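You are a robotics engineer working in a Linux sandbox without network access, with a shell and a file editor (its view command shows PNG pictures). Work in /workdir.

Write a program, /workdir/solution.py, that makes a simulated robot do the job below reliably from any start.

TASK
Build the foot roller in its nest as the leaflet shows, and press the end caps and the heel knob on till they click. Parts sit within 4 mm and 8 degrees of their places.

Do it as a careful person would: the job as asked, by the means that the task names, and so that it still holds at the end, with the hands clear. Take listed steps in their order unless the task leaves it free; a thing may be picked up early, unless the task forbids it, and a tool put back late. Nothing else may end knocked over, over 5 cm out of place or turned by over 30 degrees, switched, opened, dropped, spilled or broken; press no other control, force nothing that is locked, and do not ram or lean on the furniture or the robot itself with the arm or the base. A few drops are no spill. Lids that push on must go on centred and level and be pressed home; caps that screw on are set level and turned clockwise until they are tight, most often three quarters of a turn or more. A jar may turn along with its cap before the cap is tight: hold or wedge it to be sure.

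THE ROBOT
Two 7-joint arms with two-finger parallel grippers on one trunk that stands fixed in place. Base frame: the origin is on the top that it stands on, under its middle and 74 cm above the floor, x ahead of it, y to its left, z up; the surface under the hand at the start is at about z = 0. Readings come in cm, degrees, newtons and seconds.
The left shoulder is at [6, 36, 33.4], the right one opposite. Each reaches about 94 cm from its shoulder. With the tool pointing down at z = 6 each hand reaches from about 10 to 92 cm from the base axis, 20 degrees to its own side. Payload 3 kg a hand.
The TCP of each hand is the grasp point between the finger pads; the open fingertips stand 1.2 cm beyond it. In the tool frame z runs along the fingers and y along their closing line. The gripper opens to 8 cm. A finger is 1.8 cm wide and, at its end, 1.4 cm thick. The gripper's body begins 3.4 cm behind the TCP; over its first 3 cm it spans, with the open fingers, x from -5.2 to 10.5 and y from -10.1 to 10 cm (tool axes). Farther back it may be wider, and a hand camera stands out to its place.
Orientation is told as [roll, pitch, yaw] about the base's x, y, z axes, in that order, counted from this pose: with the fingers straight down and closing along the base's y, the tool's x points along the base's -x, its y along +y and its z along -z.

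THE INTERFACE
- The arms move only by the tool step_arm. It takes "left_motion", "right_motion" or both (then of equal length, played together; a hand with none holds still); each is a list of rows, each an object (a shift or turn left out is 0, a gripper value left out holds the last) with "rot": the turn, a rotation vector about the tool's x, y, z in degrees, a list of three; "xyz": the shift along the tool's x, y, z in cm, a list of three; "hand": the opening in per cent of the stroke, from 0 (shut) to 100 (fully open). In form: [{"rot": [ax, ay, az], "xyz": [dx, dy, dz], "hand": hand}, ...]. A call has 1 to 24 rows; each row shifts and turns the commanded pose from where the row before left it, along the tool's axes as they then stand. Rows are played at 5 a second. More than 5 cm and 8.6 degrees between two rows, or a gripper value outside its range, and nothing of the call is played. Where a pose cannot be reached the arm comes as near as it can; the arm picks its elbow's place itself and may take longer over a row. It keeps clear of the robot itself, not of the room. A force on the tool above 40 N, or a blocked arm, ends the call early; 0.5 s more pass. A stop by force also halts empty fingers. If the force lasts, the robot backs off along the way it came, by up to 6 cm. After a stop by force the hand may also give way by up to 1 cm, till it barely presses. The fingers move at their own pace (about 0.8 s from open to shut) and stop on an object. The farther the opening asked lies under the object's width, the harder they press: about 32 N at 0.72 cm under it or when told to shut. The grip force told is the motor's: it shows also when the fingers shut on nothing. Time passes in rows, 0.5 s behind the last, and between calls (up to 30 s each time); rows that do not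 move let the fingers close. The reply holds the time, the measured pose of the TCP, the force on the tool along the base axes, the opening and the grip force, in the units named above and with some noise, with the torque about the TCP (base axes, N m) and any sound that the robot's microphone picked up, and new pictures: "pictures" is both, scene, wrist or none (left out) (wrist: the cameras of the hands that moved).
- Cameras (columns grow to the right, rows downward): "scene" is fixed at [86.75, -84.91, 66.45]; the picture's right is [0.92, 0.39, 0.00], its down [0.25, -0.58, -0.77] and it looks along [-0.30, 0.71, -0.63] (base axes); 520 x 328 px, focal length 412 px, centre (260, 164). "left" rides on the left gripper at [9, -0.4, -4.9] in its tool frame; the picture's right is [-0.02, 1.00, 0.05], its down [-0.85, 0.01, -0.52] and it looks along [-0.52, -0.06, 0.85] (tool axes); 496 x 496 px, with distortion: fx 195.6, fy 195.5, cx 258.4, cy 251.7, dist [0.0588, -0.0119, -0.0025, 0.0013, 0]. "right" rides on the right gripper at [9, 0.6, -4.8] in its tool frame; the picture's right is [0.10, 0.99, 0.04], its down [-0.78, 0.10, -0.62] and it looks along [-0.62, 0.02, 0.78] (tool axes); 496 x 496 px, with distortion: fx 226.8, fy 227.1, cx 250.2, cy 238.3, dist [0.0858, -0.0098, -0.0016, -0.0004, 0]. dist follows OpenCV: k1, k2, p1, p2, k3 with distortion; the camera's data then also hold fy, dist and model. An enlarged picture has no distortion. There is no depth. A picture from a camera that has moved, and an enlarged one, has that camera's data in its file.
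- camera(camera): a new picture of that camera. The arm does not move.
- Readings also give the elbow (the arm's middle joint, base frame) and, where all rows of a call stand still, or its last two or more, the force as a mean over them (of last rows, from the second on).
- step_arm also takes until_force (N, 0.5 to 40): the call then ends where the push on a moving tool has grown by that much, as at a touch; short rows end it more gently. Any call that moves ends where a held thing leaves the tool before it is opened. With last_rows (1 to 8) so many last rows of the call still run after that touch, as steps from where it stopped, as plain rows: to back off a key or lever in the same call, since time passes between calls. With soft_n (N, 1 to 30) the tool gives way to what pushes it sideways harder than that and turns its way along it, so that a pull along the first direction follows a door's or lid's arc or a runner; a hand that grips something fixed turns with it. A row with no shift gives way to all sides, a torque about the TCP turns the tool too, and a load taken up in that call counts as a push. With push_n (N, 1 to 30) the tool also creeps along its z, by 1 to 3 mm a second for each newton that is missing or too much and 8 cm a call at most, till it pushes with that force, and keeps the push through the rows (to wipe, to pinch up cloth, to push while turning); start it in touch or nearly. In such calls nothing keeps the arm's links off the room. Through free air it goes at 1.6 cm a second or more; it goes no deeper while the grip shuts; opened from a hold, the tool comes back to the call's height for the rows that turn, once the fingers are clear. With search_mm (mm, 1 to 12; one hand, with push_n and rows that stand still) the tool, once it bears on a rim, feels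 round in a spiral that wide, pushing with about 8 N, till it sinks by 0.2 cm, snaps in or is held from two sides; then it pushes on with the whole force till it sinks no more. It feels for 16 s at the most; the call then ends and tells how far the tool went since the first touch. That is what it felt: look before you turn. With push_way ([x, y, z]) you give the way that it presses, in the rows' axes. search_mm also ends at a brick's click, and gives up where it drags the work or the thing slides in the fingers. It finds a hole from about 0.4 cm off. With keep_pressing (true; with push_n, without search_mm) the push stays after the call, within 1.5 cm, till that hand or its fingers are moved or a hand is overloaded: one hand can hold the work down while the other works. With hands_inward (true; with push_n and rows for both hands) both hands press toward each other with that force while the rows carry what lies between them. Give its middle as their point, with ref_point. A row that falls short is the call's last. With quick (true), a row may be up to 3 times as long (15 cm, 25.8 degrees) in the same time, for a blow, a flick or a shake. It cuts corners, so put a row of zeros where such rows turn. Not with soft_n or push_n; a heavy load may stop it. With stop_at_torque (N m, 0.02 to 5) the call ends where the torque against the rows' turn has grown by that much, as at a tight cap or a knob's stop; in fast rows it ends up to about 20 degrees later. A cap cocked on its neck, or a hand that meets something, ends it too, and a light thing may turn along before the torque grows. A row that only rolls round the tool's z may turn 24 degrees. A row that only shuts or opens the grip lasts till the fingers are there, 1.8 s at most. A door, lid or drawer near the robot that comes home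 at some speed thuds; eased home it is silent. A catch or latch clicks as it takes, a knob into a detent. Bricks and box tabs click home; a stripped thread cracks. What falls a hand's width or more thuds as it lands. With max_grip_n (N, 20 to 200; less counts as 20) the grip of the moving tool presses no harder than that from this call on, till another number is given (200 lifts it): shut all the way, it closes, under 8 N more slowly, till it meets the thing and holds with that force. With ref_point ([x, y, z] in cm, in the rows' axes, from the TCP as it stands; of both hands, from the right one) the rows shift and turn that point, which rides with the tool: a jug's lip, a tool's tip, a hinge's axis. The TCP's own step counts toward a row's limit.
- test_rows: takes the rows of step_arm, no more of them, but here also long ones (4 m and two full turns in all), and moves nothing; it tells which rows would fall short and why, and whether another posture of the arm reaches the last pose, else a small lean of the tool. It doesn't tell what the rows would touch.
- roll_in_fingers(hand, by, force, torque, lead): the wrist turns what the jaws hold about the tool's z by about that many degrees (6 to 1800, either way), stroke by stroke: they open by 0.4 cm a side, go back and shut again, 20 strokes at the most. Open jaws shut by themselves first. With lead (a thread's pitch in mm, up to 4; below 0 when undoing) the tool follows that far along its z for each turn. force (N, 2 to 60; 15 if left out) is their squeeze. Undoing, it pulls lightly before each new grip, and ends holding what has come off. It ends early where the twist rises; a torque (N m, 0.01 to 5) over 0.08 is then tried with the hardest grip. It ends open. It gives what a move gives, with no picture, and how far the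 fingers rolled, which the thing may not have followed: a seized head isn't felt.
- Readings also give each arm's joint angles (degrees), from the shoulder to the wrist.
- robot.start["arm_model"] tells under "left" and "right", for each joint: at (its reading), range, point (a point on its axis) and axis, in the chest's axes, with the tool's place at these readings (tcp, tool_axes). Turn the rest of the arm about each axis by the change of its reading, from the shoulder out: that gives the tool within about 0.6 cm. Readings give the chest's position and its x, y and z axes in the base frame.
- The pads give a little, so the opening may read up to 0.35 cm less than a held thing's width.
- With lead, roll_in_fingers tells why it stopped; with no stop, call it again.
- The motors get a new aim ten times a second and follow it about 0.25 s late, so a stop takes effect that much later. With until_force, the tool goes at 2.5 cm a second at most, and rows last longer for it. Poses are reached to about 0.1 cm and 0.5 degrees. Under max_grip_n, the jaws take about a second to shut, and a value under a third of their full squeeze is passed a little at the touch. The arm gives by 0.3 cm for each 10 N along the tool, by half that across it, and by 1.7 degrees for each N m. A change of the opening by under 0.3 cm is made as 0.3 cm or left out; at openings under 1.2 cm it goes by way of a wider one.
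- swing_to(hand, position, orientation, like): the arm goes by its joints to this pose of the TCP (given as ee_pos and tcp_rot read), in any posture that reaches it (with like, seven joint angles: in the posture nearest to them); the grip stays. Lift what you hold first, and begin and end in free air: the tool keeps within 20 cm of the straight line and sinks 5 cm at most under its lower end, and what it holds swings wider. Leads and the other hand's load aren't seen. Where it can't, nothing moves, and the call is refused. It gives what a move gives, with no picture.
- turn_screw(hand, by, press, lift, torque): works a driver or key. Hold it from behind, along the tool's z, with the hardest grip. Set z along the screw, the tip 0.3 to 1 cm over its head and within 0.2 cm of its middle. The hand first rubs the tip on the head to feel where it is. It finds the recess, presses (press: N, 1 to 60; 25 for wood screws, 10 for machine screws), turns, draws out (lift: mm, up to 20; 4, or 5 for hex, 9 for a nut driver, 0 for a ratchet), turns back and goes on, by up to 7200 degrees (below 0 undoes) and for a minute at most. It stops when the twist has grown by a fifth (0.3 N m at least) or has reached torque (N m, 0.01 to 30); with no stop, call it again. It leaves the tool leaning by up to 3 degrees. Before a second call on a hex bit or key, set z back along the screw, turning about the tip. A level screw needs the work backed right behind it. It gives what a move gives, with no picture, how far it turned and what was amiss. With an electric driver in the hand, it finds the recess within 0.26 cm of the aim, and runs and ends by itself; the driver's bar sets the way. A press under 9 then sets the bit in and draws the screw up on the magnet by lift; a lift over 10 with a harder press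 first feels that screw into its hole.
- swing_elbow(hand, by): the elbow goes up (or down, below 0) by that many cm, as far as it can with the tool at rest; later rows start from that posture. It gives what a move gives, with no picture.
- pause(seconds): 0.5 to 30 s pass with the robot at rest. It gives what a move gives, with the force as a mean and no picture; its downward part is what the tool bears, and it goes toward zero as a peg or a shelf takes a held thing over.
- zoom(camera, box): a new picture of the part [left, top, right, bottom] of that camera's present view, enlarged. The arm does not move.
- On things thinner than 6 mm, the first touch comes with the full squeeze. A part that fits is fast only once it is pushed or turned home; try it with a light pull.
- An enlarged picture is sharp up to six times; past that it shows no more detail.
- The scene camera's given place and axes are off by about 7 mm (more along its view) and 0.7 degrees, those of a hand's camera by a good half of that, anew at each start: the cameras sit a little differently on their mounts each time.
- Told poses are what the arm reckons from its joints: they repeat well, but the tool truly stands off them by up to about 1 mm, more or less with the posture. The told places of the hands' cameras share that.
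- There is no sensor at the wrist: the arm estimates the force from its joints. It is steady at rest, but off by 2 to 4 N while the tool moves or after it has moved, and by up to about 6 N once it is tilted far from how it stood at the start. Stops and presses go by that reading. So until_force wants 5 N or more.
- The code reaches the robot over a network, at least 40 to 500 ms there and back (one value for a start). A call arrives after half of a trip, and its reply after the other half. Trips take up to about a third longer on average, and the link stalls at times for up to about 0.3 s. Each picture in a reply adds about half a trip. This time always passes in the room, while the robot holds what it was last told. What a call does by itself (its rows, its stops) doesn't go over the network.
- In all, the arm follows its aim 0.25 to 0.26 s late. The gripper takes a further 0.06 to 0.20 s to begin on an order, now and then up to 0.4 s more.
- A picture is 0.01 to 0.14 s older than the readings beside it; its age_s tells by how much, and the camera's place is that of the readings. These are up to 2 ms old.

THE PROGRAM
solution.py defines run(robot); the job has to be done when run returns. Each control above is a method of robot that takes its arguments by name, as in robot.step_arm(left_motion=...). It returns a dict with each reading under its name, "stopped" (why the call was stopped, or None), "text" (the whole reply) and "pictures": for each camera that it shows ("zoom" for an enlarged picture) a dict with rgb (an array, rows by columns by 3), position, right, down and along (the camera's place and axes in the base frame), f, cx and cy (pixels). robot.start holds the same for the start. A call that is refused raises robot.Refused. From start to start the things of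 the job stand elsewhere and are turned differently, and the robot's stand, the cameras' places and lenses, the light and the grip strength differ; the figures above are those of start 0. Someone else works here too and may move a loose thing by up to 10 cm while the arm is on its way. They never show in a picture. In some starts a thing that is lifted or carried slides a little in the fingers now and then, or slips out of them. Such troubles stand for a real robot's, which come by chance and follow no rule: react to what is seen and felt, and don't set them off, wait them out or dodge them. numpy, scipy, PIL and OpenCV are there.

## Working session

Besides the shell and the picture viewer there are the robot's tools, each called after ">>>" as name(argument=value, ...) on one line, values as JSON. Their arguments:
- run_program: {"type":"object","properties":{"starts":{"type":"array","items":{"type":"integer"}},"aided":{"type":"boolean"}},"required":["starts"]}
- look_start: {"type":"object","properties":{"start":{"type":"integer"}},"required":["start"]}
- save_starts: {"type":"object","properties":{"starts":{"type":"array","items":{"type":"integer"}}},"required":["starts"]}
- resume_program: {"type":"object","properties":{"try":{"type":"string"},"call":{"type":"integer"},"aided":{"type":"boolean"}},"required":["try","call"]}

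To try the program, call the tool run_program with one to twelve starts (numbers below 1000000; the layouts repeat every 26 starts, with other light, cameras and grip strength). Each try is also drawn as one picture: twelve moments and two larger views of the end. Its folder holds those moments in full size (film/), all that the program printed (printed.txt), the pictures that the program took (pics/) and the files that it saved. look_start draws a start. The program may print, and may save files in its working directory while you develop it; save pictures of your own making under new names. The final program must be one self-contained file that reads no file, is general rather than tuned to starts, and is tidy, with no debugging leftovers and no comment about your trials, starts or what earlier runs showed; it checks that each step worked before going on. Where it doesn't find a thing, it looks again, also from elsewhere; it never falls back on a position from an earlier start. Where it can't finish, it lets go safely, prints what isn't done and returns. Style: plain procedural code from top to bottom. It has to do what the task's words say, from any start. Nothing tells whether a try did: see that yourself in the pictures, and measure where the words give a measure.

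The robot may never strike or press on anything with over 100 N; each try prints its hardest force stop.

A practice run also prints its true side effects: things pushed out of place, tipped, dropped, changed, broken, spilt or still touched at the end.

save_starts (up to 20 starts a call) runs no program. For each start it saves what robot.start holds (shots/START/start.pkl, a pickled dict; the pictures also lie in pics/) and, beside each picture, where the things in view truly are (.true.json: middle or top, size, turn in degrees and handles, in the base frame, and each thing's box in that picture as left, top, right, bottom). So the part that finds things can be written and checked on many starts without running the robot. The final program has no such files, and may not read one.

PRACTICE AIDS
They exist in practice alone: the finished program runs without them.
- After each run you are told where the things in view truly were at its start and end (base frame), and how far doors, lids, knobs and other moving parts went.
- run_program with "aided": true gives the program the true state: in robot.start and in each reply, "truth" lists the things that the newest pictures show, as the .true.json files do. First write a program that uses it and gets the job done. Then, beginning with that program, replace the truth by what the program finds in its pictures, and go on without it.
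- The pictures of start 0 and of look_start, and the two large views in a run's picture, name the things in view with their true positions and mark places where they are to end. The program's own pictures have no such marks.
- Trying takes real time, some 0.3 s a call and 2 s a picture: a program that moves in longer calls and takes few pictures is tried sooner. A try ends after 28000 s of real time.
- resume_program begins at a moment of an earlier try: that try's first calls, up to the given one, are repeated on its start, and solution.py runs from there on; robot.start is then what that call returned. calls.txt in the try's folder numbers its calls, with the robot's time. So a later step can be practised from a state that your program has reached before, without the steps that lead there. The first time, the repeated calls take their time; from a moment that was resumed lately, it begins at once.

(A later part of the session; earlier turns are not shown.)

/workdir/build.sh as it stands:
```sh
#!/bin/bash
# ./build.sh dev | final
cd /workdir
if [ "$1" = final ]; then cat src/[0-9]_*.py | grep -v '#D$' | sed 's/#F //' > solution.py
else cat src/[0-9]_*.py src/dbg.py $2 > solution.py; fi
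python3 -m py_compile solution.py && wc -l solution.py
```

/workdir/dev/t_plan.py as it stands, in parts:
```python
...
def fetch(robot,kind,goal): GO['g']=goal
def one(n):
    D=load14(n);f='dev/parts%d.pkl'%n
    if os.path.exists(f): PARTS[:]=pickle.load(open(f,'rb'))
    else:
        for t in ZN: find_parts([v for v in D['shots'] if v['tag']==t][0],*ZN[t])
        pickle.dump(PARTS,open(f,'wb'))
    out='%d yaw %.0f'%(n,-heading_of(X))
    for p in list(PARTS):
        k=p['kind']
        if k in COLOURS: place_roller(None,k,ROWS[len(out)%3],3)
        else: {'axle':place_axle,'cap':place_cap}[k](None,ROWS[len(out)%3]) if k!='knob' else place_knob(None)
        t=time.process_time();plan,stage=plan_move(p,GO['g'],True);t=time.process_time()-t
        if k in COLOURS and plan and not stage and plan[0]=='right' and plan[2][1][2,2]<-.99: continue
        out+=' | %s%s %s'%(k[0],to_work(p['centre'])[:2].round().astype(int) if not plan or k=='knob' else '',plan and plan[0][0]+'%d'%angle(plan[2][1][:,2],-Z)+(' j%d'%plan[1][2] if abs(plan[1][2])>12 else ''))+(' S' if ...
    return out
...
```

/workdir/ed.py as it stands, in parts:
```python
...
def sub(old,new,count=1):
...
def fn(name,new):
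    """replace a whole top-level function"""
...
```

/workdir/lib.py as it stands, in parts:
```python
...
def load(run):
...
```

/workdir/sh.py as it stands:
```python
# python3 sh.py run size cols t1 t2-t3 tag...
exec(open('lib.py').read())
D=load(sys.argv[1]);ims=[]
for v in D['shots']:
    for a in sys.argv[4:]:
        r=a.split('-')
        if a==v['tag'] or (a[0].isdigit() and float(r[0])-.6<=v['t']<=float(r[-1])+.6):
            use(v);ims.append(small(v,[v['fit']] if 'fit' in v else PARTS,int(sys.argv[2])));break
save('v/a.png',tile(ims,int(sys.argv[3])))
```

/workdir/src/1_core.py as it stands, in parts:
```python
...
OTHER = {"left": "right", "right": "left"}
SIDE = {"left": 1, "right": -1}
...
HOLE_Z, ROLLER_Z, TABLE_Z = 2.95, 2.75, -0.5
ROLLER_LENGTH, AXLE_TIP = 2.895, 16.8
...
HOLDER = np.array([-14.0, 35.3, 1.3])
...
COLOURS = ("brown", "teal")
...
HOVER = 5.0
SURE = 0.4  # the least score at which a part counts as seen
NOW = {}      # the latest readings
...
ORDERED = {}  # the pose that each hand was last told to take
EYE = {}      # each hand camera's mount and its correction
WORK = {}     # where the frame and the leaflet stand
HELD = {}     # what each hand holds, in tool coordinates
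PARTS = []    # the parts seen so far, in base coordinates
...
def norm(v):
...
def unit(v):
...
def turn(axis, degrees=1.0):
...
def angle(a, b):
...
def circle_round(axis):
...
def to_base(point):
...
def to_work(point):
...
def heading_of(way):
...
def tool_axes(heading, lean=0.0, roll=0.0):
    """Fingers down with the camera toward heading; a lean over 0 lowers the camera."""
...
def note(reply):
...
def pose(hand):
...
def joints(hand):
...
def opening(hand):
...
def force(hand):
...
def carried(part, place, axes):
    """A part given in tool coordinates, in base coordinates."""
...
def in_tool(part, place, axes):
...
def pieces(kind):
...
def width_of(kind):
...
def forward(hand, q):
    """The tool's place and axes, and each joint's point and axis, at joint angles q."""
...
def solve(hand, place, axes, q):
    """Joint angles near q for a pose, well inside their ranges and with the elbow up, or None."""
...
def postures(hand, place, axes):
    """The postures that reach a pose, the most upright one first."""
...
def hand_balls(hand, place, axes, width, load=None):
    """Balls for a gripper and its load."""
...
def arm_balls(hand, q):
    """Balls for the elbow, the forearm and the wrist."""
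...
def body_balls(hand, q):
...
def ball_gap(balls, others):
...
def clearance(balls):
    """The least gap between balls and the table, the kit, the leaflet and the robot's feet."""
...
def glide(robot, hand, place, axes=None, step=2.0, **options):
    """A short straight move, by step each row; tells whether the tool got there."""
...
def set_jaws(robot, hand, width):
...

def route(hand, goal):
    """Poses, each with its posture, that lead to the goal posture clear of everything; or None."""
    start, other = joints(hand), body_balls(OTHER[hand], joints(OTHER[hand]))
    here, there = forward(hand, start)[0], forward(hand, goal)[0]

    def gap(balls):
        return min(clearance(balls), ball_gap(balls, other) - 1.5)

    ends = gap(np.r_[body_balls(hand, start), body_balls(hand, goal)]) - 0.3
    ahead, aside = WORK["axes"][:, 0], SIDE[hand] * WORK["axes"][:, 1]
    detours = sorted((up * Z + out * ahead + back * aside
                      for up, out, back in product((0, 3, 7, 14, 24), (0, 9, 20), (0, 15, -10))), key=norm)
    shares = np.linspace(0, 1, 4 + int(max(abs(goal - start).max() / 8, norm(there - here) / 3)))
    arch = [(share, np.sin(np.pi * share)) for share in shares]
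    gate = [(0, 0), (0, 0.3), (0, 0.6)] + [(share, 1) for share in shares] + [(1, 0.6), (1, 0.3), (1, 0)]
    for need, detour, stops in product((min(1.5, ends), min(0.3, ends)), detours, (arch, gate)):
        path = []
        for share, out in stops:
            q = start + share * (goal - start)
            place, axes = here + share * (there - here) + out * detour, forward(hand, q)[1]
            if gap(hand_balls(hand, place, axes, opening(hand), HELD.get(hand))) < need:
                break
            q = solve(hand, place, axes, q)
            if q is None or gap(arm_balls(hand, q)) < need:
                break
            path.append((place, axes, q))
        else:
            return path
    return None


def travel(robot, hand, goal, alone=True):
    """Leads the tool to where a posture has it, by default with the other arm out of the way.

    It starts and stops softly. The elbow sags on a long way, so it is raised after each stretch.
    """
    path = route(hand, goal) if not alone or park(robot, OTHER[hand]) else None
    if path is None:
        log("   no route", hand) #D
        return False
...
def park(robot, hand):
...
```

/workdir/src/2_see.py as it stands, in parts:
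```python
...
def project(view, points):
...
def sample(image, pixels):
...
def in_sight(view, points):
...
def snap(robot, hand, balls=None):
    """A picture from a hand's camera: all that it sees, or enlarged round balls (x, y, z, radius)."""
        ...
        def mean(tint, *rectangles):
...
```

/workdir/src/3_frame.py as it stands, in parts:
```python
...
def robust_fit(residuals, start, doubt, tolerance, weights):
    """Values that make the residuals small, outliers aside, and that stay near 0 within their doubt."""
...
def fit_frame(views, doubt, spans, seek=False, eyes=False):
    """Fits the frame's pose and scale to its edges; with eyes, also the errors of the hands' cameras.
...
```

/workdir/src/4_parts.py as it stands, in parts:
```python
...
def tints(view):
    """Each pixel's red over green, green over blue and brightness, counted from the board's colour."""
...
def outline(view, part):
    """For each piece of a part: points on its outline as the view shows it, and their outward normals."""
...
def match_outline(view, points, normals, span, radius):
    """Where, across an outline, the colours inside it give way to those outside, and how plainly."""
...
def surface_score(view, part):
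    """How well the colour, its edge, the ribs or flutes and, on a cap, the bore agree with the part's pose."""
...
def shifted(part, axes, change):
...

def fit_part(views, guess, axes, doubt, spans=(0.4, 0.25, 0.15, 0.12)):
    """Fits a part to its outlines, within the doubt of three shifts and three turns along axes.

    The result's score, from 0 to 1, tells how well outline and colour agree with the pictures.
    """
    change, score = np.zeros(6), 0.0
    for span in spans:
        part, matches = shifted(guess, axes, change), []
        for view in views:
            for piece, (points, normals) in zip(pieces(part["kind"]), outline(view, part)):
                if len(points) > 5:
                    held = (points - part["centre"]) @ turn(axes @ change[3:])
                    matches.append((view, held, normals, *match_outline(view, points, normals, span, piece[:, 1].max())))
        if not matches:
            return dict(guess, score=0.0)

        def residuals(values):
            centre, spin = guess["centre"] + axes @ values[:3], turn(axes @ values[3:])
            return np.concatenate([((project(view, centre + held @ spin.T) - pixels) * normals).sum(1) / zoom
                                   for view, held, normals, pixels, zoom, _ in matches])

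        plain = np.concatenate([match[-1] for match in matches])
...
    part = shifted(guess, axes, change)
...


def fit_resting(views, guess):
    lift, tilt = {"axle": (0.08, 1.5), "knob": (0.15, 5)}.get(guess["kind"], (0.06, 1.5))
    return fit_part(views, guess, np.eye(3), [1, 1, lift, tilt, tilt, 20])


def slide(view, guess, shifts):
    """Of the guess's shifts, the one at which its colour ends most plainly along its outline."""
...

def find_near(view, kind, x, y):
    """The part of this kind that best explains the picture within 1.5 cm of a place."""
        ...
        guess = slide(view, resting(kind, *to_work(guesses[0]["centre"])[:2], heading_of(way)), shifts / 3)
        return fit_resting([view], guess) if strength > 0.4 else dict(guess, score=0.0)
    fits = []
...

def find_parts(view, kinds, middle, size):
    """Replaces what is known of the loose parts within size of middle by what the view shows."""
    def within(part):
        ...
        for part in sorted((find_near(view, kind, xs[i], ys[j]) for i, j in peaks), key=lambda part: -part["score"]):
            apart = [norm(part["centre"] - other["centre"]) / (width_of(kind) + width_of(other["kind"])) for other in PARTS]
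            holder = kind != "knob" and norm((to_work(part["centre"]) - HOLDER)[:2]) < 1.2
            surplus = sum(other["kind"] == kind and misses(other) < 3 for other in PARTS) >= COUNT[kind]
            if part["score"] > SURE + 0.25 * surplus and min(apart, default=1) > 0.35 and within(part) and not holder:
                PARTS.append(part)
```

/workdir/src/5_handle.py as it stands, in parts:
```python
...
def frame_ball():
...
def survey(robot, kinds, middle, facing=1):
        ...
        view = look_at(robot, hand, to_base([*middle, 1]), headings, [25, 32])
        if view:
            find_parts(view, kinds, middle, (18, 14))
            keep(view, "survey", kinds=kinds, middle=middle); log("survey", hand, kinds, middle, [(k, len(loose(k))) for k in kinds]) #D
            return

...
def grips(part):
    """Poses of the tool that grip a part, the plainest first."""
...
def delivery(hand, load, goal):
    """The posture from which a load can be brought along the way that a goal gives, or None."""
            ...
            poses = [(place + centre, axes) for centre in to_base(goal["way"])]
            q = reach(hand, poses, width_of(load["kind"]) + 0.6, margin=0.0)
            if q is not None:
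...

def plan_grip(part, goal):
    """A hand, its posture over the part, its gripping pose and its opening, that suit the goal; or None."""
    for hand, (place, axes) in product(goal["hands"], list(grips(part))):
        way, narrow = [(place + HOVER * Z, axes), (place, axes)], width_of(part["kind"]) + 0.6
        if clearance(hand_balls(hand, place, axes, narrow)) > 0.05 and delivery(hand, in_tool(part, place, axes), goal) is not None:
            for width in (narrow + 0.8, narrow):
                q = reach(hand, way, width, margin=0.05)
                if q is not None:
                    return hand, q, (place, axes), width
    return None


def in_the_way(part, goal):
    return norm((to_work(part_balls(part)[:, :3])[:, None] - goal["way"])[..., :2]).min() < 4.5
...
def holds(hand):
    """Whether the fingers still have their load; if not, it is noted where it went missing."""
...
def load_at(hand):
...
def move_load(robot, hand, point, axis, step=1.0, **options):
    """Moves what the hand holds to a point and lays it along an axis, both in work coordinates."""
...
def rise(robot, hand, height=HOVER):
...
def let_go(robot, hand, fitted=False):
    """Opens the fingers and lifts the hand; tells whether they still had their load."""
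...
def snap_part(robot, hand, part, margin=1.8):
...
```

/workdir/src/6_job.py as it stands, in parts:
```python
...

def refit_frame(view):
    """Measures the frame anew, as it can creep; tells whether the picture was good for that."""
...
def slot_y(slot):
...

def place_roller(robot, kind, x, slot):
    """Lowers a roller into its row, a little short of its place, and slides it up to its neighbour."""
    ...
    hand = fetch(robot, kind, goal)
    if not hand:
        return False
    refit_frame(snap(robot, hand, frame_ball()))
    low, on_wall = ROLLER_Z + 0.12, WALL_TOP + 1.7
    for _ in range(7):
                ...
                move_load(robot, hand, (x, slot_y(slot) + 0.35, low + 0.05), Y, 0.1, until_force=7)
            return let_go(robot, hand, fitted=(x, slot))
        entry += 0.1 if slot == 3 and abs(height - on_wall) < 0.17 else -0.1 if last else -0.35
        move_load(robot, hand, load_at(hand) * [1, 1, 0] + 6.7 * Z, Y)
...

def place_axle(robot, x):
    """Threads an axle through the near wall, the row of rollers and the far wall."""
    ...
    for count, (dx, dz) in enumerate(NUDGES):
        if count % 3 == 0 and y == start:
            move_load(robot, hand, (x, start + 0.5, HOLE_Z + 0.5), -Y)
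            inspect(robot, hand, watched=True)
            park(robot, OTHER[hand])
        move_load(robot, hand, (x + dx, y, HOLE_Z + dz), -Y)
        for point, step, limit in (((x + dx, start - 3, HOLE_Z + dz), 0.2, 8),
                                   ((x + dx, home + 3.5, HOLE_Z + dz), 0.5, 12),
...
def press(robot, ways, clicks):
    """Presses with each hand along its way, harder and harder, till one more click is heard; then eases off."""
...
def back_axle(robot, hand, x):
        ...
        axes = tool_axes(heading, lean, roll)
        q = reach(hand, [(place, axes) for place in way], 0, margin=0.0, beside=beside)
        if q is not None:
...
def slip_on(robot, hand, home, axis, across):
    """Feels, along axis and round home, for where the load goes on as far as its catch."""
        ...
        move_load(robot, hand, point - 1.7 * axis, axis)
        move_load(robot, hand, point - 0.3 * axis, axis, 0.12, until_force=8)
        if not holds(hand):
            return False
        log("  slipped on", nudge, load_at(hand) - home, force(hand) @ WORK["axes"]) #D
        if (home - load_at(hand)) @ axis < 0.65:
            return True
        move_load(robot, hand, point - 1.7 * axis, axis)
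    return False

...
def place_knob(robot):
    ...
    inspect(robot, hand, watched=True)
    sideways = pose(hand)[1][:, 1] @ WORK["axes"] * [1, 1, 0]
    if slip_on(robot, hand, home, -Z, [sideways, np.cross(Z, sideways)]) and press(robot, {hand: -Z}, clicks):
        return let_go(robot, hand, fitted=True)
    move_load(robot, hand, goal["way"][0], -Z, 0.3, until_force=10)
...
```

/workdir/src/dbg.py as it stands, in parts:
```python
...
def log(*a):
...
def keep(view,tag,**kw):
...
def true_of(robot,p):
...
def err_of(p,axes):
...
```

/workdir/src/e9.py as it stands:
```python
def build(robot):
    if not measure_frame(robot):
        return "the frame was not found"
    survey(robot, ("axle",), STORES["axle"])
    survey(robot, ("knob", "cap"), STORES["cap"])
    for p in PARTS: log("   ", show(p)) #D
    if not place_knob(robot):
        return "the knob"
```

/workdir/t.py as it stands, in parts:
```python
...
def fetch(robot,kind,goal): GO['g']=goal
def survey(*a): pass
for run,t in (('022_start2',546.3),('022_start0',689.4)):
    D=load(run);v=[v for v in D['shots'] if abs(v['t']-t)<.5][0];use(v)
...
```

```bash
cd /workdir && python3 - <<'E'
from ed import *
fn('plan_grip','''
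def plan_grip(part, goal):
    """A hand, its posture over the part, its gripping pose and its opening, that suit the goal; or None."""
    widths = width_of(part["kind"]) + np.array([1.4, 0.7, 0.25])
    poses = [grip for grip in grips(part) if clearance(hand_balls("left", *grip, widths[-1])) > 0]
    for hand, (place, axes) in product(goal["hands"], poses):
        if delivery(hand, in_tool(part, place, axes), goal) is not None:
            for width in widths:
                q = reach(hand, [(place + HOVER * Z, axes), (place, axes)], width)
                if q is not None:
                    return hand, q, (place, axes), width
    return None
''')
fn('reach','''
def reach(hand, poses, width, margin=0.0, beside=None):
    """Joint angles at the first pose, from which the arm passes through all poses, or None."""
    def free(balls, gap):
        return clearance(np.vstack(balls)) > gap and (beside is None or ball_gap(np.vstack(balls), beside) > 2)

    if not free([hand_balls(hand, place, axes, width) for place, axes in poses], margin):
        return None
    for first in postures(hand, *poses[0]):
        path = [first]
        for place, axes in poses[1:]:
            q = solve(hand, place, axes, path[-1])
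            if q is None or abs(q - path[-1]).max() > 60:
                break
            path.append(q)
        if len(path) == len(poses) and free([arm_balls(hand, q) for q in path], max(margin, 1)):
            return first
    return None
''')
sub(''', width_of(load["kind"]) + 0.6, margin=0.0)''',''', width_of(load["kind"]) + 0.6)''')
sub('''0, margin=0.0, beside=beside)''','''0, beside=beside)''')
fn('route','''
def route(hand, goal):
    """Poses, each with its posture, that lead to the goal posture clear of everything; or None.

    Only close to its two ends may the way pass as near to things as those ends lie.
    """
    start, other = joints(hand), body_balls(OTHER[hand], joints(OTHER[hand]))
    ends = np.array([forward(hand, q)[0] for q in (start, goal)])

    def gap(balls):
        return min(clearance(balls), ball_gap(balls, other) - 1)

    def hand_gap(place, axes):
        return gap(hand_balls(hand, place, axes, opening(hand), HELD.get(hand)))

    hand_gaps = np.array([hand_gap(*forward(hand, q)[:2]) for q in (start, goal)]) - 0.2
    arm_gaps = np.array([gap(arm_balls(hand, q)) for q in (start, goal)]) - 0.3
    ahead, aside = WORK["axes"][:, 0], SIDE[hand] * WORK["axes"][:, 1]
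    detours = sorted((up * Z + out * ahead + back * aside
                      for up, out, back in product((0, 3, 7, 14, 24), (0, 9, 20), (0, 15, -10))), key=norm)
    shares = np.linspace(0, 1, 4 + int(max(abs(goal - start).max() / 8, norm(ends[1] - ends[0]) / 2)))
    arch = [(share, np.sin(np.pi * share)) for share in shares]
    gate = [(0, 0), (0, 0.3), (0, 0.6)] + [(share, 1) for share in shares] + [(1, 0.6), (1, 0.3), (1, 0)]
    for margin, detour, stops in product((2.0, 1.0), detours, (arch, gate)):
        path = []
        for share, out in stops:
            q = start + share * (goal - start)
            place, axes = ends[0] + share * (ends[1] - ends[0]) + out * detour, forward(hand, q)[1]
            away = margin * norm(place - ends)
            if hand_gap(place, axes) < min(margin, *(hand_gaps + 0.15 * away)):
                break
            q = solve(hand, place, axes, q)
            if q is None or gap(arm_balls(hand, q)) < min(margin, *(arm_gaps + 0.02 * away)):
                break
            path.append((place, axes, q))
        else:
            return path
    return None
''')
fn('lookout','''
def lookout(hand, target, headings, leans, distances):
    """A posture from which the hand's camera has the target ahead of its fingers, or None."""
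    for distance, heading, lean in product(distances, headings, leans):
        axes = tool_axes(heading, *lean)
        eye = target - distance * axes @ [-0.45, 0, 0.89]
        q = reach(hand, [(eye - axes @ EYE[hand]["place"], axes)], 8, margin=2)
        if q is not None:
            return q
    return None
''')
fn('watch','')
fn('inspect','''
def inspect(robot, hand):
    """Measures how the load sits in the fingers, in which it may have slid.

    One picture tells a slight tilt poorly from a shift, so only a plain tilt is believed.
    """
    place, axes = pose(hand)
    guess = carried(HELD[hand], place, axes)
    view = snap_part(robot, hand, guess, 1.2)
    true = true_of(robot, guess) #D
    across = np.cross(axes[:, 1], unit(guess["centre"] - view["place"]))
    nearer = slide(view, guess, np.arange(-1, 1.05, 0.1)[:, None] * across)
    swivel = 4 if guess["kind"] == "knob" else 0
    part = fit_part(view, nearer, axes, [0.3, 0.05, 0.3, swivel, 4, swivel])
    free = part #D
    if guess["kind"] in (*COLOURS, "cap") and angle(part["axis"], guess["axis"]) < 6:
        part = fit_part(view, nearer, axes, [0.3, 0.05, 0.3, 0, 0, 0])
    keep(view, "held", guess=guess, fit=part, true=true); log("   inspect", part["kind"], part["score"], (part["centre"] - guess["centre"]) @ axes, (57 * (free["axis"] - guess["axis"]) @ axes).round(1), "guess err", err_of(guess, axes), opening(hand)) #D
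    if part["score"] > SURE and norm(part["centre"] - guess["centre"]) < 1.5 * part["score"]:
        HELD[hand] = in_tool(part, place, axes)
''')
s=open('src/4_parts.py').read()
s=s.replace('fit_resting([view], ','fit_resting(view, ').replace('def fit_resting(views, guess)','def fit_resting(view, guess)').replace('return fit_part(views, guess','return fit_part(view, guess')
open('src/4_parts.py','w').write(s)
fn('fit_part','''
def fit_part(view, guess, axes, doubt):
    """Fits a part to its outline, within the doubt of three shifts and three turns along axes.

    The result's score, from 0 to 1, tells how well outline and colour agree with the picture.
    """
    change, score = np.zeros(6), 0.0
    for span in (0.4, 0.25, 0.15, 0.12):
        part, matches = shifted(guess, axes, change), []
        for piece, (points, normals) in zip(pieces(part["kind"]), outline(view, part)):
            if len(points) > 5:
                offsets = (points - part["centre"]) @ turn(axes @ change[3:])
                matches.append((offsets, normals, *match_outline(view, points, normals, span, piece[:, 1].max())))
        if not matches:
            return dict(guess, score=0.0)
        offsets, normals, pixels, zoom, plain = map(np.concatenate, zip(*matches))

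        def residuals(values):
            points = guess["centre"] + axes @ values[:3] + offsets @ turn(axes @ values[3:]).T
            return ((project(view, points) - pixels) * normals).sum(1) / zoom

        change = robust_fit(residuals, change, doubt, span / 3, 100 * plain ** 2)
        score = np.mean(plain * np.exp(-(residuals(change) / 0.15) ** 2))
    part = shifted(guess, axes, change)
    return dict(part, score=score * surface_score(view, part))
''')
sub('''            apart = [norm(part["centre"] - other["centre"]) / (width_of(kind) + width_of(other["kind"])) for other in PARTS]
            holder = kind != "knob" and norm((to_work(part["centre"]) - HOLDER)[:2]) < 1.2
''','')
sub('''and min(apart, default=1) > 0.35 and within(part) and not holder:''','''and within(part) and not known(view, part):''')
sub('''def find_parts(view''','''def known(view, part):
    """Whether what looks like a new part is the knob's holder or a part that was seen before."""
    for other in PARTS:
        apart = other["centre"] - part["centre"]
        if other.get("fitted"):
            apart = np.cross(apart, unit(part["centre"] - view["place"]))
        if norm(apart) < 0.35 * (width_of(part["kind"]) + width_of(other["kind"])):
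            return True
    return part["kind"] != "knob" and norm((to_work(part["centre"]) - HOLDER)[:2]) < 1.2


def find_parts(view''')
sub('''def find_near(view''','''def disc_at(view, centres, radius, up):
    """Round which centre the wood of the frame begins at that radius on the upper side, and how plainly."""
    ring = circle_round(unit(centres.mean(0) - view["place"]))
    ring = radius * WORK["scale"] * ring[ring @ up > -0.3]
    inner, outer = [sample(tints(view), project(view, centres[:, None] + size * ring)) for size in (0.8, 1.2)]
    strength = np.tanh((outer - inner) @ [4, 4, 0]).mean(1) * in_sight(view, centres)
    return centres[strength.argmax()], strength.max()


def find_near(view''')
sub('''def place_axle(robot, x):''','''def sight_axle(robot, hand, point):
    """Holds an axle's tip before the frame's wall, where it shows plainly, to see how the axle points."""
    level = HELD[hand]["axis"]
    for droop in (0, 5, -5):
        HELD[hand]["axis"] = turn(Y, droop) @ level
        move_load(robot, hand, point, -Y)
        if not holds(hand):
            return
        place, axes = pose(hand)
        axle = carried(HELD[hand], place, axes)
        tip = axle["centre"] + WORK["scale"] * (AXLE_TIP - 0.7) * axle["axis"]
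        shifts = np.array(list(product(np.arange(-0.6, 0.6, 0.03), [0], np.arange(-1.3, 1.3, 0.03))))
        view = snap(robot, hand, np.array([[*tip, 2.5]]))
        seen, strength = disc_at(view, tip + shifts @ WORK["axes"].T, 0.36, Z)
        true_of(robot, axle); keep(view, "tip", fit=dict(axle, axis=unit(seen - axle["centre"]))); log("   tip", droop, (seen - tip) @ WORK["axes"], strength, "err", err_of(dict(axle, axis=unit(seen - axle["centre"])), WORK["axes"])) #D
        if strength > 0.4:
            level = unit(seen - axle["centre"]) @ axes
            break
    HELD[hand]["axis"] = level


def place_axle(robot, x):''')
sub('''        if count % 3 == 0 and y == start:
            move_load(robot, hand, (x, start + 0.5, HOLE_Z + 0.5), -Y)
            inspect(robot, hand, watched=True)
            park(robot, OTHER[hand])
''','''        if count % 3 == 0 and y == start and holds(hand):
            sight_axle(robot, hand, (x + 1.4, start + 0.6, HOLE_Z - 0.2))
''')
sub('''    if not hand:
        return False
    refit_frame(snap(robot, hand, frame_ball()))
''','''    if not hand:
        return False
    refit_frame(snap(robot, hand, frame_ball()))
''')
sub('''            return let_go(robot, hand, fitted=(x, slot))
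''','''            done = let_go(robot, hand, fitted=(x, slot))
            if done and slot == 2 and not last:
                close_up(robot, hand, x)
            return done
''')
sub('''def place_roller(robot''','''def close_up(robot, hand, x):
    """Pushes a row's first three rollers together with the shut fingers, to make room for the fourth."""
    axes = tool_axes(np.copysign(90, heading_of(pose(hand)[1][:, 0])))
    touch = to_base((x, slot_y(2.5), ROLLER_Z)) + WORK["axes"] @ [0, -0.9, 0.9]
    ahead = WORK["axes"][:, 1]
    set_jaws(robot, hand, 0)
    glide(robot, hand, touch - 0.8 * ahead + 3 * Z, axes)
    if glide(robot, hand, touch - 0.8 * ahead, step=0.4, until_force=8):
        glide(robot, hand, touch + 0.3 * ahead, step=0.1, until_force=7)
        log("  closed up", (pose(hand)[0] - touch) @ WORK["axes"], force(hand) @ WORK["axes"]) #D
        glide(robot, hand, touch - 0.7 * ahead)
    rise(robot, hand)


def place_roller(robot''')
sub('''    inspect(robot, hand, watched=True)
    sideways = pose(hand)[1][:, 1] @ WORK["axes"] * [1, 1, 0]
    if slip_on(robot, hand, home, -Z, [sideways, np.cross(Z, sideways)]) and press(robot, {hand: -Z}, clicks):
''','''    sideways = pose(hand)[1][:, 1] @ WORK["axes"] * [1, 1, 0]
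    if slip_on(robot, hand, home + OFFSET, -Z, [sideways, np.cross(Z, sideways)]) and press(robot, {hand: -Z}, clicks):
''')
sub('''        move_load(robot, hand, point - 0.3 * axis, axis, 0.12, until_force=8)
''','''        move_load(robot, hand, point - 0.3 * axis, axis, 0.12, until_force=8)
        if holds(hand) and (home - load_at(hand)) @ axis > 0.65:
            log("  on rim", load_at(hand) - home) #D
            way = (WORK["axes"] @ axis @ pose(hand)[1]).tolist()
            note(robot.step_arm(**{hand + "_motion": [{}] * 3}, push_n=10, push_way=way, search_mm=4))
            ORDERED[hand] = pose(hand)
            log(NOW["text"][-700:]) #D
''')
sub('''        if view:
            refit_frame(view)
''','''        if view:
            if not refit_frame(view):
                refit_frame(view, seek=True)
''')
fn('refit_frame','''
def refit_frame(view, seek=False):
    """Measures the frame anew, as it can creep; tells whether the picture was good for that."""
    before = dict(WORK)
    share = fit_frame([view], [3, 3, 0.05, 3, 0] if seek else [0.3, 0.3, 0.05, 0.5, 0], (0.4, 0.25, 0.12), seek)
    log("   refit", share, (WORK["origin"] - before["origin"]) @ WORK["axes"], heading_of(before["axes"][:, 0])); keep(view, "refit", before=before) #D
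    if share < 0.85:
        WORK.update(before)
    return share >= 0.85
''')
E
echo 'OFFSET=np.zeros(3)' >> src/dbg.py; echo 'OFFSET=np.array([.25,.25,0])' >> src/e9.py
python3 - <<'E'
s=open('/workdir/dev/t_plan.py').read()
s=s.replace("def one(n):","def survey(*a): pass\ndef one(n):",1)
open('/workdir/dev/t_plan.py','w').write(s)
E
./build.sh dev src/e9.py; time python3 dev/t_plan.py
```

```text
1653 solution.py
78 yaw 2 | a l0 j-28 | a l10 j22 | a l0 j26 | k[-11  35] l44 | c r0 | c r0 | c r12
79 yaw 1 | a l11 j24 | a l0 j25 | a l10 j23 | k[-9 45] l44 | c r0 | c r0 j-29 | c r0 j-28
80 yaw 55 | t r12 | a l0 | a l0 | a l0 | k[-15  46] r44 S 6s | c r0 | c r0 | c r0
81 yaw 41 | a l12 | a l0 | a l0 | k[-11  42] l44 | c r6 | c r0 | c r0
83 yaw 4 | a l0 | a l0 j22 | a l0 j27 | k[-15  46] l44 | c r0 | c r0 j-19 | c l0 S | c[-14  36] None 12s
84 yaw -2 | a l0 j-29 | a l0 j-25 | a l0 j27 | k[-16  39] l0 S | c r0 j29 | c l0 S | c r12 j16 | c[-13  36] None 12s
85 yaw -44 | b l0 | b l0 | b l12 | b l12 j24 | t r12 | t r12 | t r13 | t r13 | a l0 | a l0 | a l0 | k[ 0 42] l44 | c l0 S | c l0 S | c l0 S | c[-13  36] None 13s
86 yaw 4 | a l0 j27 | a l0 j22 | a l0 j17 | k[-12  38] l34 | c r0 j-20 | c r6 j-28 | c r0
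87 yaw -57 | b l12 | b l12 | b[-14 -33] None 184s | b l12 | b l0 | b r12 | t r12 | t l0 | t r12 | t r12 | t l0 | a l0 | a l0 | a l0 | k[-12  37] l45 | c l0 S | c l25 S | c l0 S
88 yaw 51 | a l0 | a l0 | a l0 | k[-14  44] r44 S 5s | c r0 | c r6 | c r0
real	3m54.636s
user	4m32.144s
sys	0m0.318s
```

>>> run_program(starts=[27,6], aided=true)

```text
start 27: the program ran to its end; ended at 281 s after 161 calls; force stops 0; side effects: none; picture: runs/023_start27/film.png
truly, at the start (base frame, cm): ribbed brown roller middle [67.9, -53.5, 2.0], turned 1.0 degrees; fluted teal roller middle [67.9, -47.9, 2.0], turned 0.0 degrees; fluted teal roller middle [61.5, -52.4, 2.0], turned 5.0 degrees; ribbed brown roller middle [67.7, -42.3, 2.0], turned 1.0 degrees; roller axle middle [52.0, -3.5, 1.5], turned -179.0 degrees; fluted teal roller middle [55.0, -48.2, 2.0], turned -179.0 degrees; ribbed brown roller middle [54.9, -39.6, 2.0], turned 168.0 degrees; ribbed brown roller middle [55.1, -53.8, 2.0], turned -179.0 degrees; fluted teal roller middle [61.3, -48.0, 2.0], turned 1.0 degrees; roller axle middle [48.3, -3.6, 1.5], turned -179.0 degrees; ribbed brown roller middle [48.4, -48.3, 2.0], turned -179.0 degrees; fluted teal roller middle [48.5, -53.9, 2.0], turned -179.0 degrees; fluted teal roller middle [61.2, -42.5, 2.0], turned 1.0 degrees; ribbed brown roller middle [48.1, -42.7, 2.0], turned 1.0 degrees; roller axle middle [42.4, -2.9, 1.0], turned 165.0 degrees; axle end cap middle [66.7, 10.8, 1.3], turned -179.0 degrees
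truly, at the end (base frame, cm): ribbed brown roller middle [68.0, -53.5, 2.0], turned 1.0 degrees; fluted teal roller middle [67.9, -47.9, 2.0], turned 0.0 degrees; fluted teal roller middle [61.5, -52.4, 2.0], turned 4.0 degrees; ribbed brown roller middle [67.8, -42.3, 2.0], turned 1.0 degrees; roller axle middle [52.0, -3.5, 1.5], turned -179.0 degrees; fluted teal roller middle [55.0, -48.2, 2.0], turned -179.0 degrees; ribbed brown roller middle [55.0, -39.7, 2.0], turned 168.0 degrees; ribbed brown roller middle [55.1, -53.8, 2.0], turned -179.0 degrees; fluted teal roller middle [61.3, -48.1, 2.0], turned 1.0 degrees; roller axle middle [48.3, -3.6, 1.5], turned -179.0 degrees; ribbed brown roller middle [48.5, -48.3, 2.0], turned -179.0 degrees; fluted teal roller middle [48.6, -53.9, 2.0], turned -179.0 degrees; fluted teal roller middle [61.2, -42.5, 2.0], turned 1.0 degrees; ribbed brown roller middle [48.2, -42.7, 2.0], turned 1.0 degrees; roller axle middle [42.4, -3.0, 1.0], turned 165.0 degrees; axle end cap middle [66.7, 10.8, 1.3], turned -178.0 degrees
Not done: the knob

start 6: the program ran to its end; ended at 224 s after 130 calls; force stops 0; side effects: none; picture: runs/023_start6/film.png
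truly, at the start (base frame, cm): ribbed brown roller middle [43.3, -44.3, 2.2], turned -2.0 degrees; fluted teal roller middle [64.0, -45.1, 2.2], turned -2.0 degrees; fluted teal roller middle [57.3, -38.9, 2.2], turned -1.0 degrees; ribbed brown roller middle [64.2, -39.2, 2.2], turned -2.0 degrees; roller axle middle [50.1, 2.8, 1.7], turned 178.0 degrees; fluted teal roller middle [56.9, -50.7, 2.2], turned -2.0 degrees; ribbed brown roller middle [57.1, -44.8, 2.2], turned -4.0 degrees; ribbed brown roller middle [50.5, -38.7, 2.2], turned -178.0 degrees; fluted teal roller middle [50.4, -44.6, 2.2], turned 178.0 degrees; roller axle middle [46.1, 3.0, 1.7], turned 178.0 degrees; ribbed brown roller middle [43.2, -50.2, 2.2], turned -178.0 degrees; fluted teal roller middle [50.2, -50.5, 2.2], turned 178.0 degrees; fluted teal roller middle [63.8, -51.0, 2.2], turned -2.0 degrees; ribbed brown roller middle [43.6, -38.4, 2.2], turned 0.0 degrees; roller axle middle [42.2, 3.1, 1.7], turned 178.0 degrees; axle end cap middle [66.5, 17.0, 1.5], turned -2.0 degrees
truly, at the end (base frame, cm): ribbed brown roller middle [43.3, -44.3, 2.2], turned -2.0 degrees; fluted teal roller middle [64.0, -45.1, 2.2], turned -2.0 degrees; fluted teal roller middle [57.3, -38.9, 2.2], turned -1.0 degrees; ribbed brown roller middle [64.2, -39.2, 2.2], turned -2.0 degrees; roller axle middle [50.1, 2.8, 1.7], turned 178.0 degrees; fluted teal roller middle [56.9, -50.7, 2.2], turned -2.0 degrees; ribbed brown roller middle [57.1, -44.8, 2.2], turned -3.0 degrees; ribbed brown roller middle [50.5, -38.7, 2.2], turned -178.0 degrees; fluted teal roller middle [50.4, -44.6, 2.2], turned 178.0 degrees; roller axle middle [46.1, 3.0, 1.7], turned 178.0 degrees; ribbed brown roller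 middle [43.2, -50.2, 2.2], turned -178.0 degrees; fluted teal roller middle [50.2, -50.5, 2.2], turned 178.0 degrees; fluted teal roller middle [63.8, -51.0, 2.2], turned -2.0 degrees; ribbed brown roller middle [43.6, -38.4, 2.2], turned 0.0 degrees; roller axle middle [42.2, 3.1, 1.7], turned 178.0 degrees; axle end cap middle [66.5, 17.0, 1.5], turned -2.0 degrees
The foot roller is built.
```

```bash
cd /workdir; for r in 023_start27 023_start6; do grep -vE '^(left|right|chest|t:)|END' runs/$r/log.txt | sed -n '/fetch/,$p' | sed -E 's/ +/ /g' | cut -c1-330; done
```

```text
 133.2 fetch knob [-9.06 44.15 1.33] h64 d13 s0.58 ('left', [33, 25, -3, 131, -63, 50, -32], [0.31, 0.62, -0.72], 4.83) None 0.21
 137.1 close left knob [-9.17 43.76 1.35] h60 d15 s0.56 err None
 144.1 grip 3.26 3.43 39.4 [ 0.2 -2.2 0.1]
 154.5 inspect knob 0.53 [ 0.09 0.01 -0.06] [ 0.5 -2.2 -0.4] guess err None 3.26
 158.4 !! stopped in row 7 (left hand): touch 
 158.4 on rim [0.05 0.01 1.34]
 175.6 ip_width: 3.28
the left tool went since the first touch: [0.51, 0.34, -0.31]
 175.6 slipped on (0, 0) [0.58 0.36 1.05] [-3.6 0.43 8.5 ]
 176.3 glide off left [ 0.1 0.1 -0.46] [ 0.1 -0.4 -0.1]
 179.8 !! stopped in row 10 (left hand): touch 
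 179.8 on rim [ 0.07 -0.26 1.05]
 196.6 !! stopped in row 3 (left hand): it sank and bears again, or is held from two sides; the commanded pose is now the measured one 
 196.6 [29.38, 17.69, 46.9]
the left tool went since the first touch: [-0.83, 0.09, -0.74]
stopped in row 3 (left hand): it sank and bears again, or is held from two sides; the commanded pose is now the measured one
 196.6 slipped on (0, -0.22) [-0.77 -0.17 0.29] [ 0.1 -0.3 1.5]
 197.4 press 4 [1.1 0. ]
 198.2 press 4 [3. 0.]
 199.0 press 4 [3.1 0. ]
 199.7 press 6 [4.9 0. ]
 200.5 press 8 [6.9 0. ]
 201.3 press 10 [8.8 0. ]
 202.2 press 12 [10.4 0.01]
 202.9 press 14 [12.5 0.01]
 203.7 press 16 [14.2 0.01]
 204.5 press 18 [16.2 0.01]
 205.2 press 20 [18.2 0.01]
 206.0 press 22 [19.8 0.01]
 206.8 press 24 [21.5 0.01]
 207.6 press 26 [23.3 0.02]
 208.3 press 28 [26.1 0.01]
 209.1 press 30 [27.6 0.02]
 209.9 press 32 [28.7 0.06]
 210.7 press 32 [28.6 0.06]
 211.5 press 32 [28.9 0.16]
 212.2 press 32 [28.9 0.26]
 226.0 inspect knob 0.67 [-0.58 -0.01 -0.47] [ 0.3 11.8 -1.2] guess err None 3.29
 231.9 glide off left [0.02 0.05 0.27] [-1.41 -0.69 6.8 ]
 233.7 let go knob [ 2.04 15.06 2.07] h-90 d14 s0.67
 280.9 cpu 15.39
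 138.0 fetch knob [-15.52 38.61 1.75] h32 d13 s0.89 ('left', [35, 16, -2, 146, -74, 46, -26], [0.38, 0.58, -0.72], 4.94) None 0.2
 142.2 close left knob [-15.5 38.53 1.85] h33 d15 s0.94 err None
 149.4 grip 3.53 3.54 26.2 [2.7 2.7 4.3]
 158.3 inspect knob 0.96 [-0.03 -0. 0.05] [ 1.1 -0.9 -0.2] guess err None 3.53
 163.3 !! stopped in row 10 (left hand): touch 
 163.3 on rim [-0.09 -0.02 1.02]
 165.8 !! stopped in row 3 (left hand): it sank and bears again, or is held from two sides; the commanded pose is now the measured one 
 165.8 [27.01, 16.72, 49.2]
the left tool went since the first touch: [0.03, -0.1, -0.87]
stopped in row 3 (left hand): it sank and bears again, or is held from two sides; the commanded pose is now the measured one
 165.8 slipped on (0, 0) [-0.05 -0.15 0.13] [-1.15 -1.35 3.2 ]
 166.7 press 4 [1.9 0.03]
 167.5 press 4 [2. 0.03]
 168.3 press 4 [2.8 0.13]
 169.2 !! None snap
 169.2 press 6 [2.8 0.17]
 172.8 let go knob [-11.66 0.06 4.72] h-1 d89 s0.96
 202.2 posture right [-75. -28. 0. 150. 0. 58. -45.] [-58. -30. -17. 150. -10. 59. -37.] [0.09 0.01 0.31] 12.05
 223.5 cpu 14.73
```

```bash
cd /workdir && rm -f v/a.png; python3 sh.py 023_start27 400 4 133-230 
```

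```text
(no output)
```

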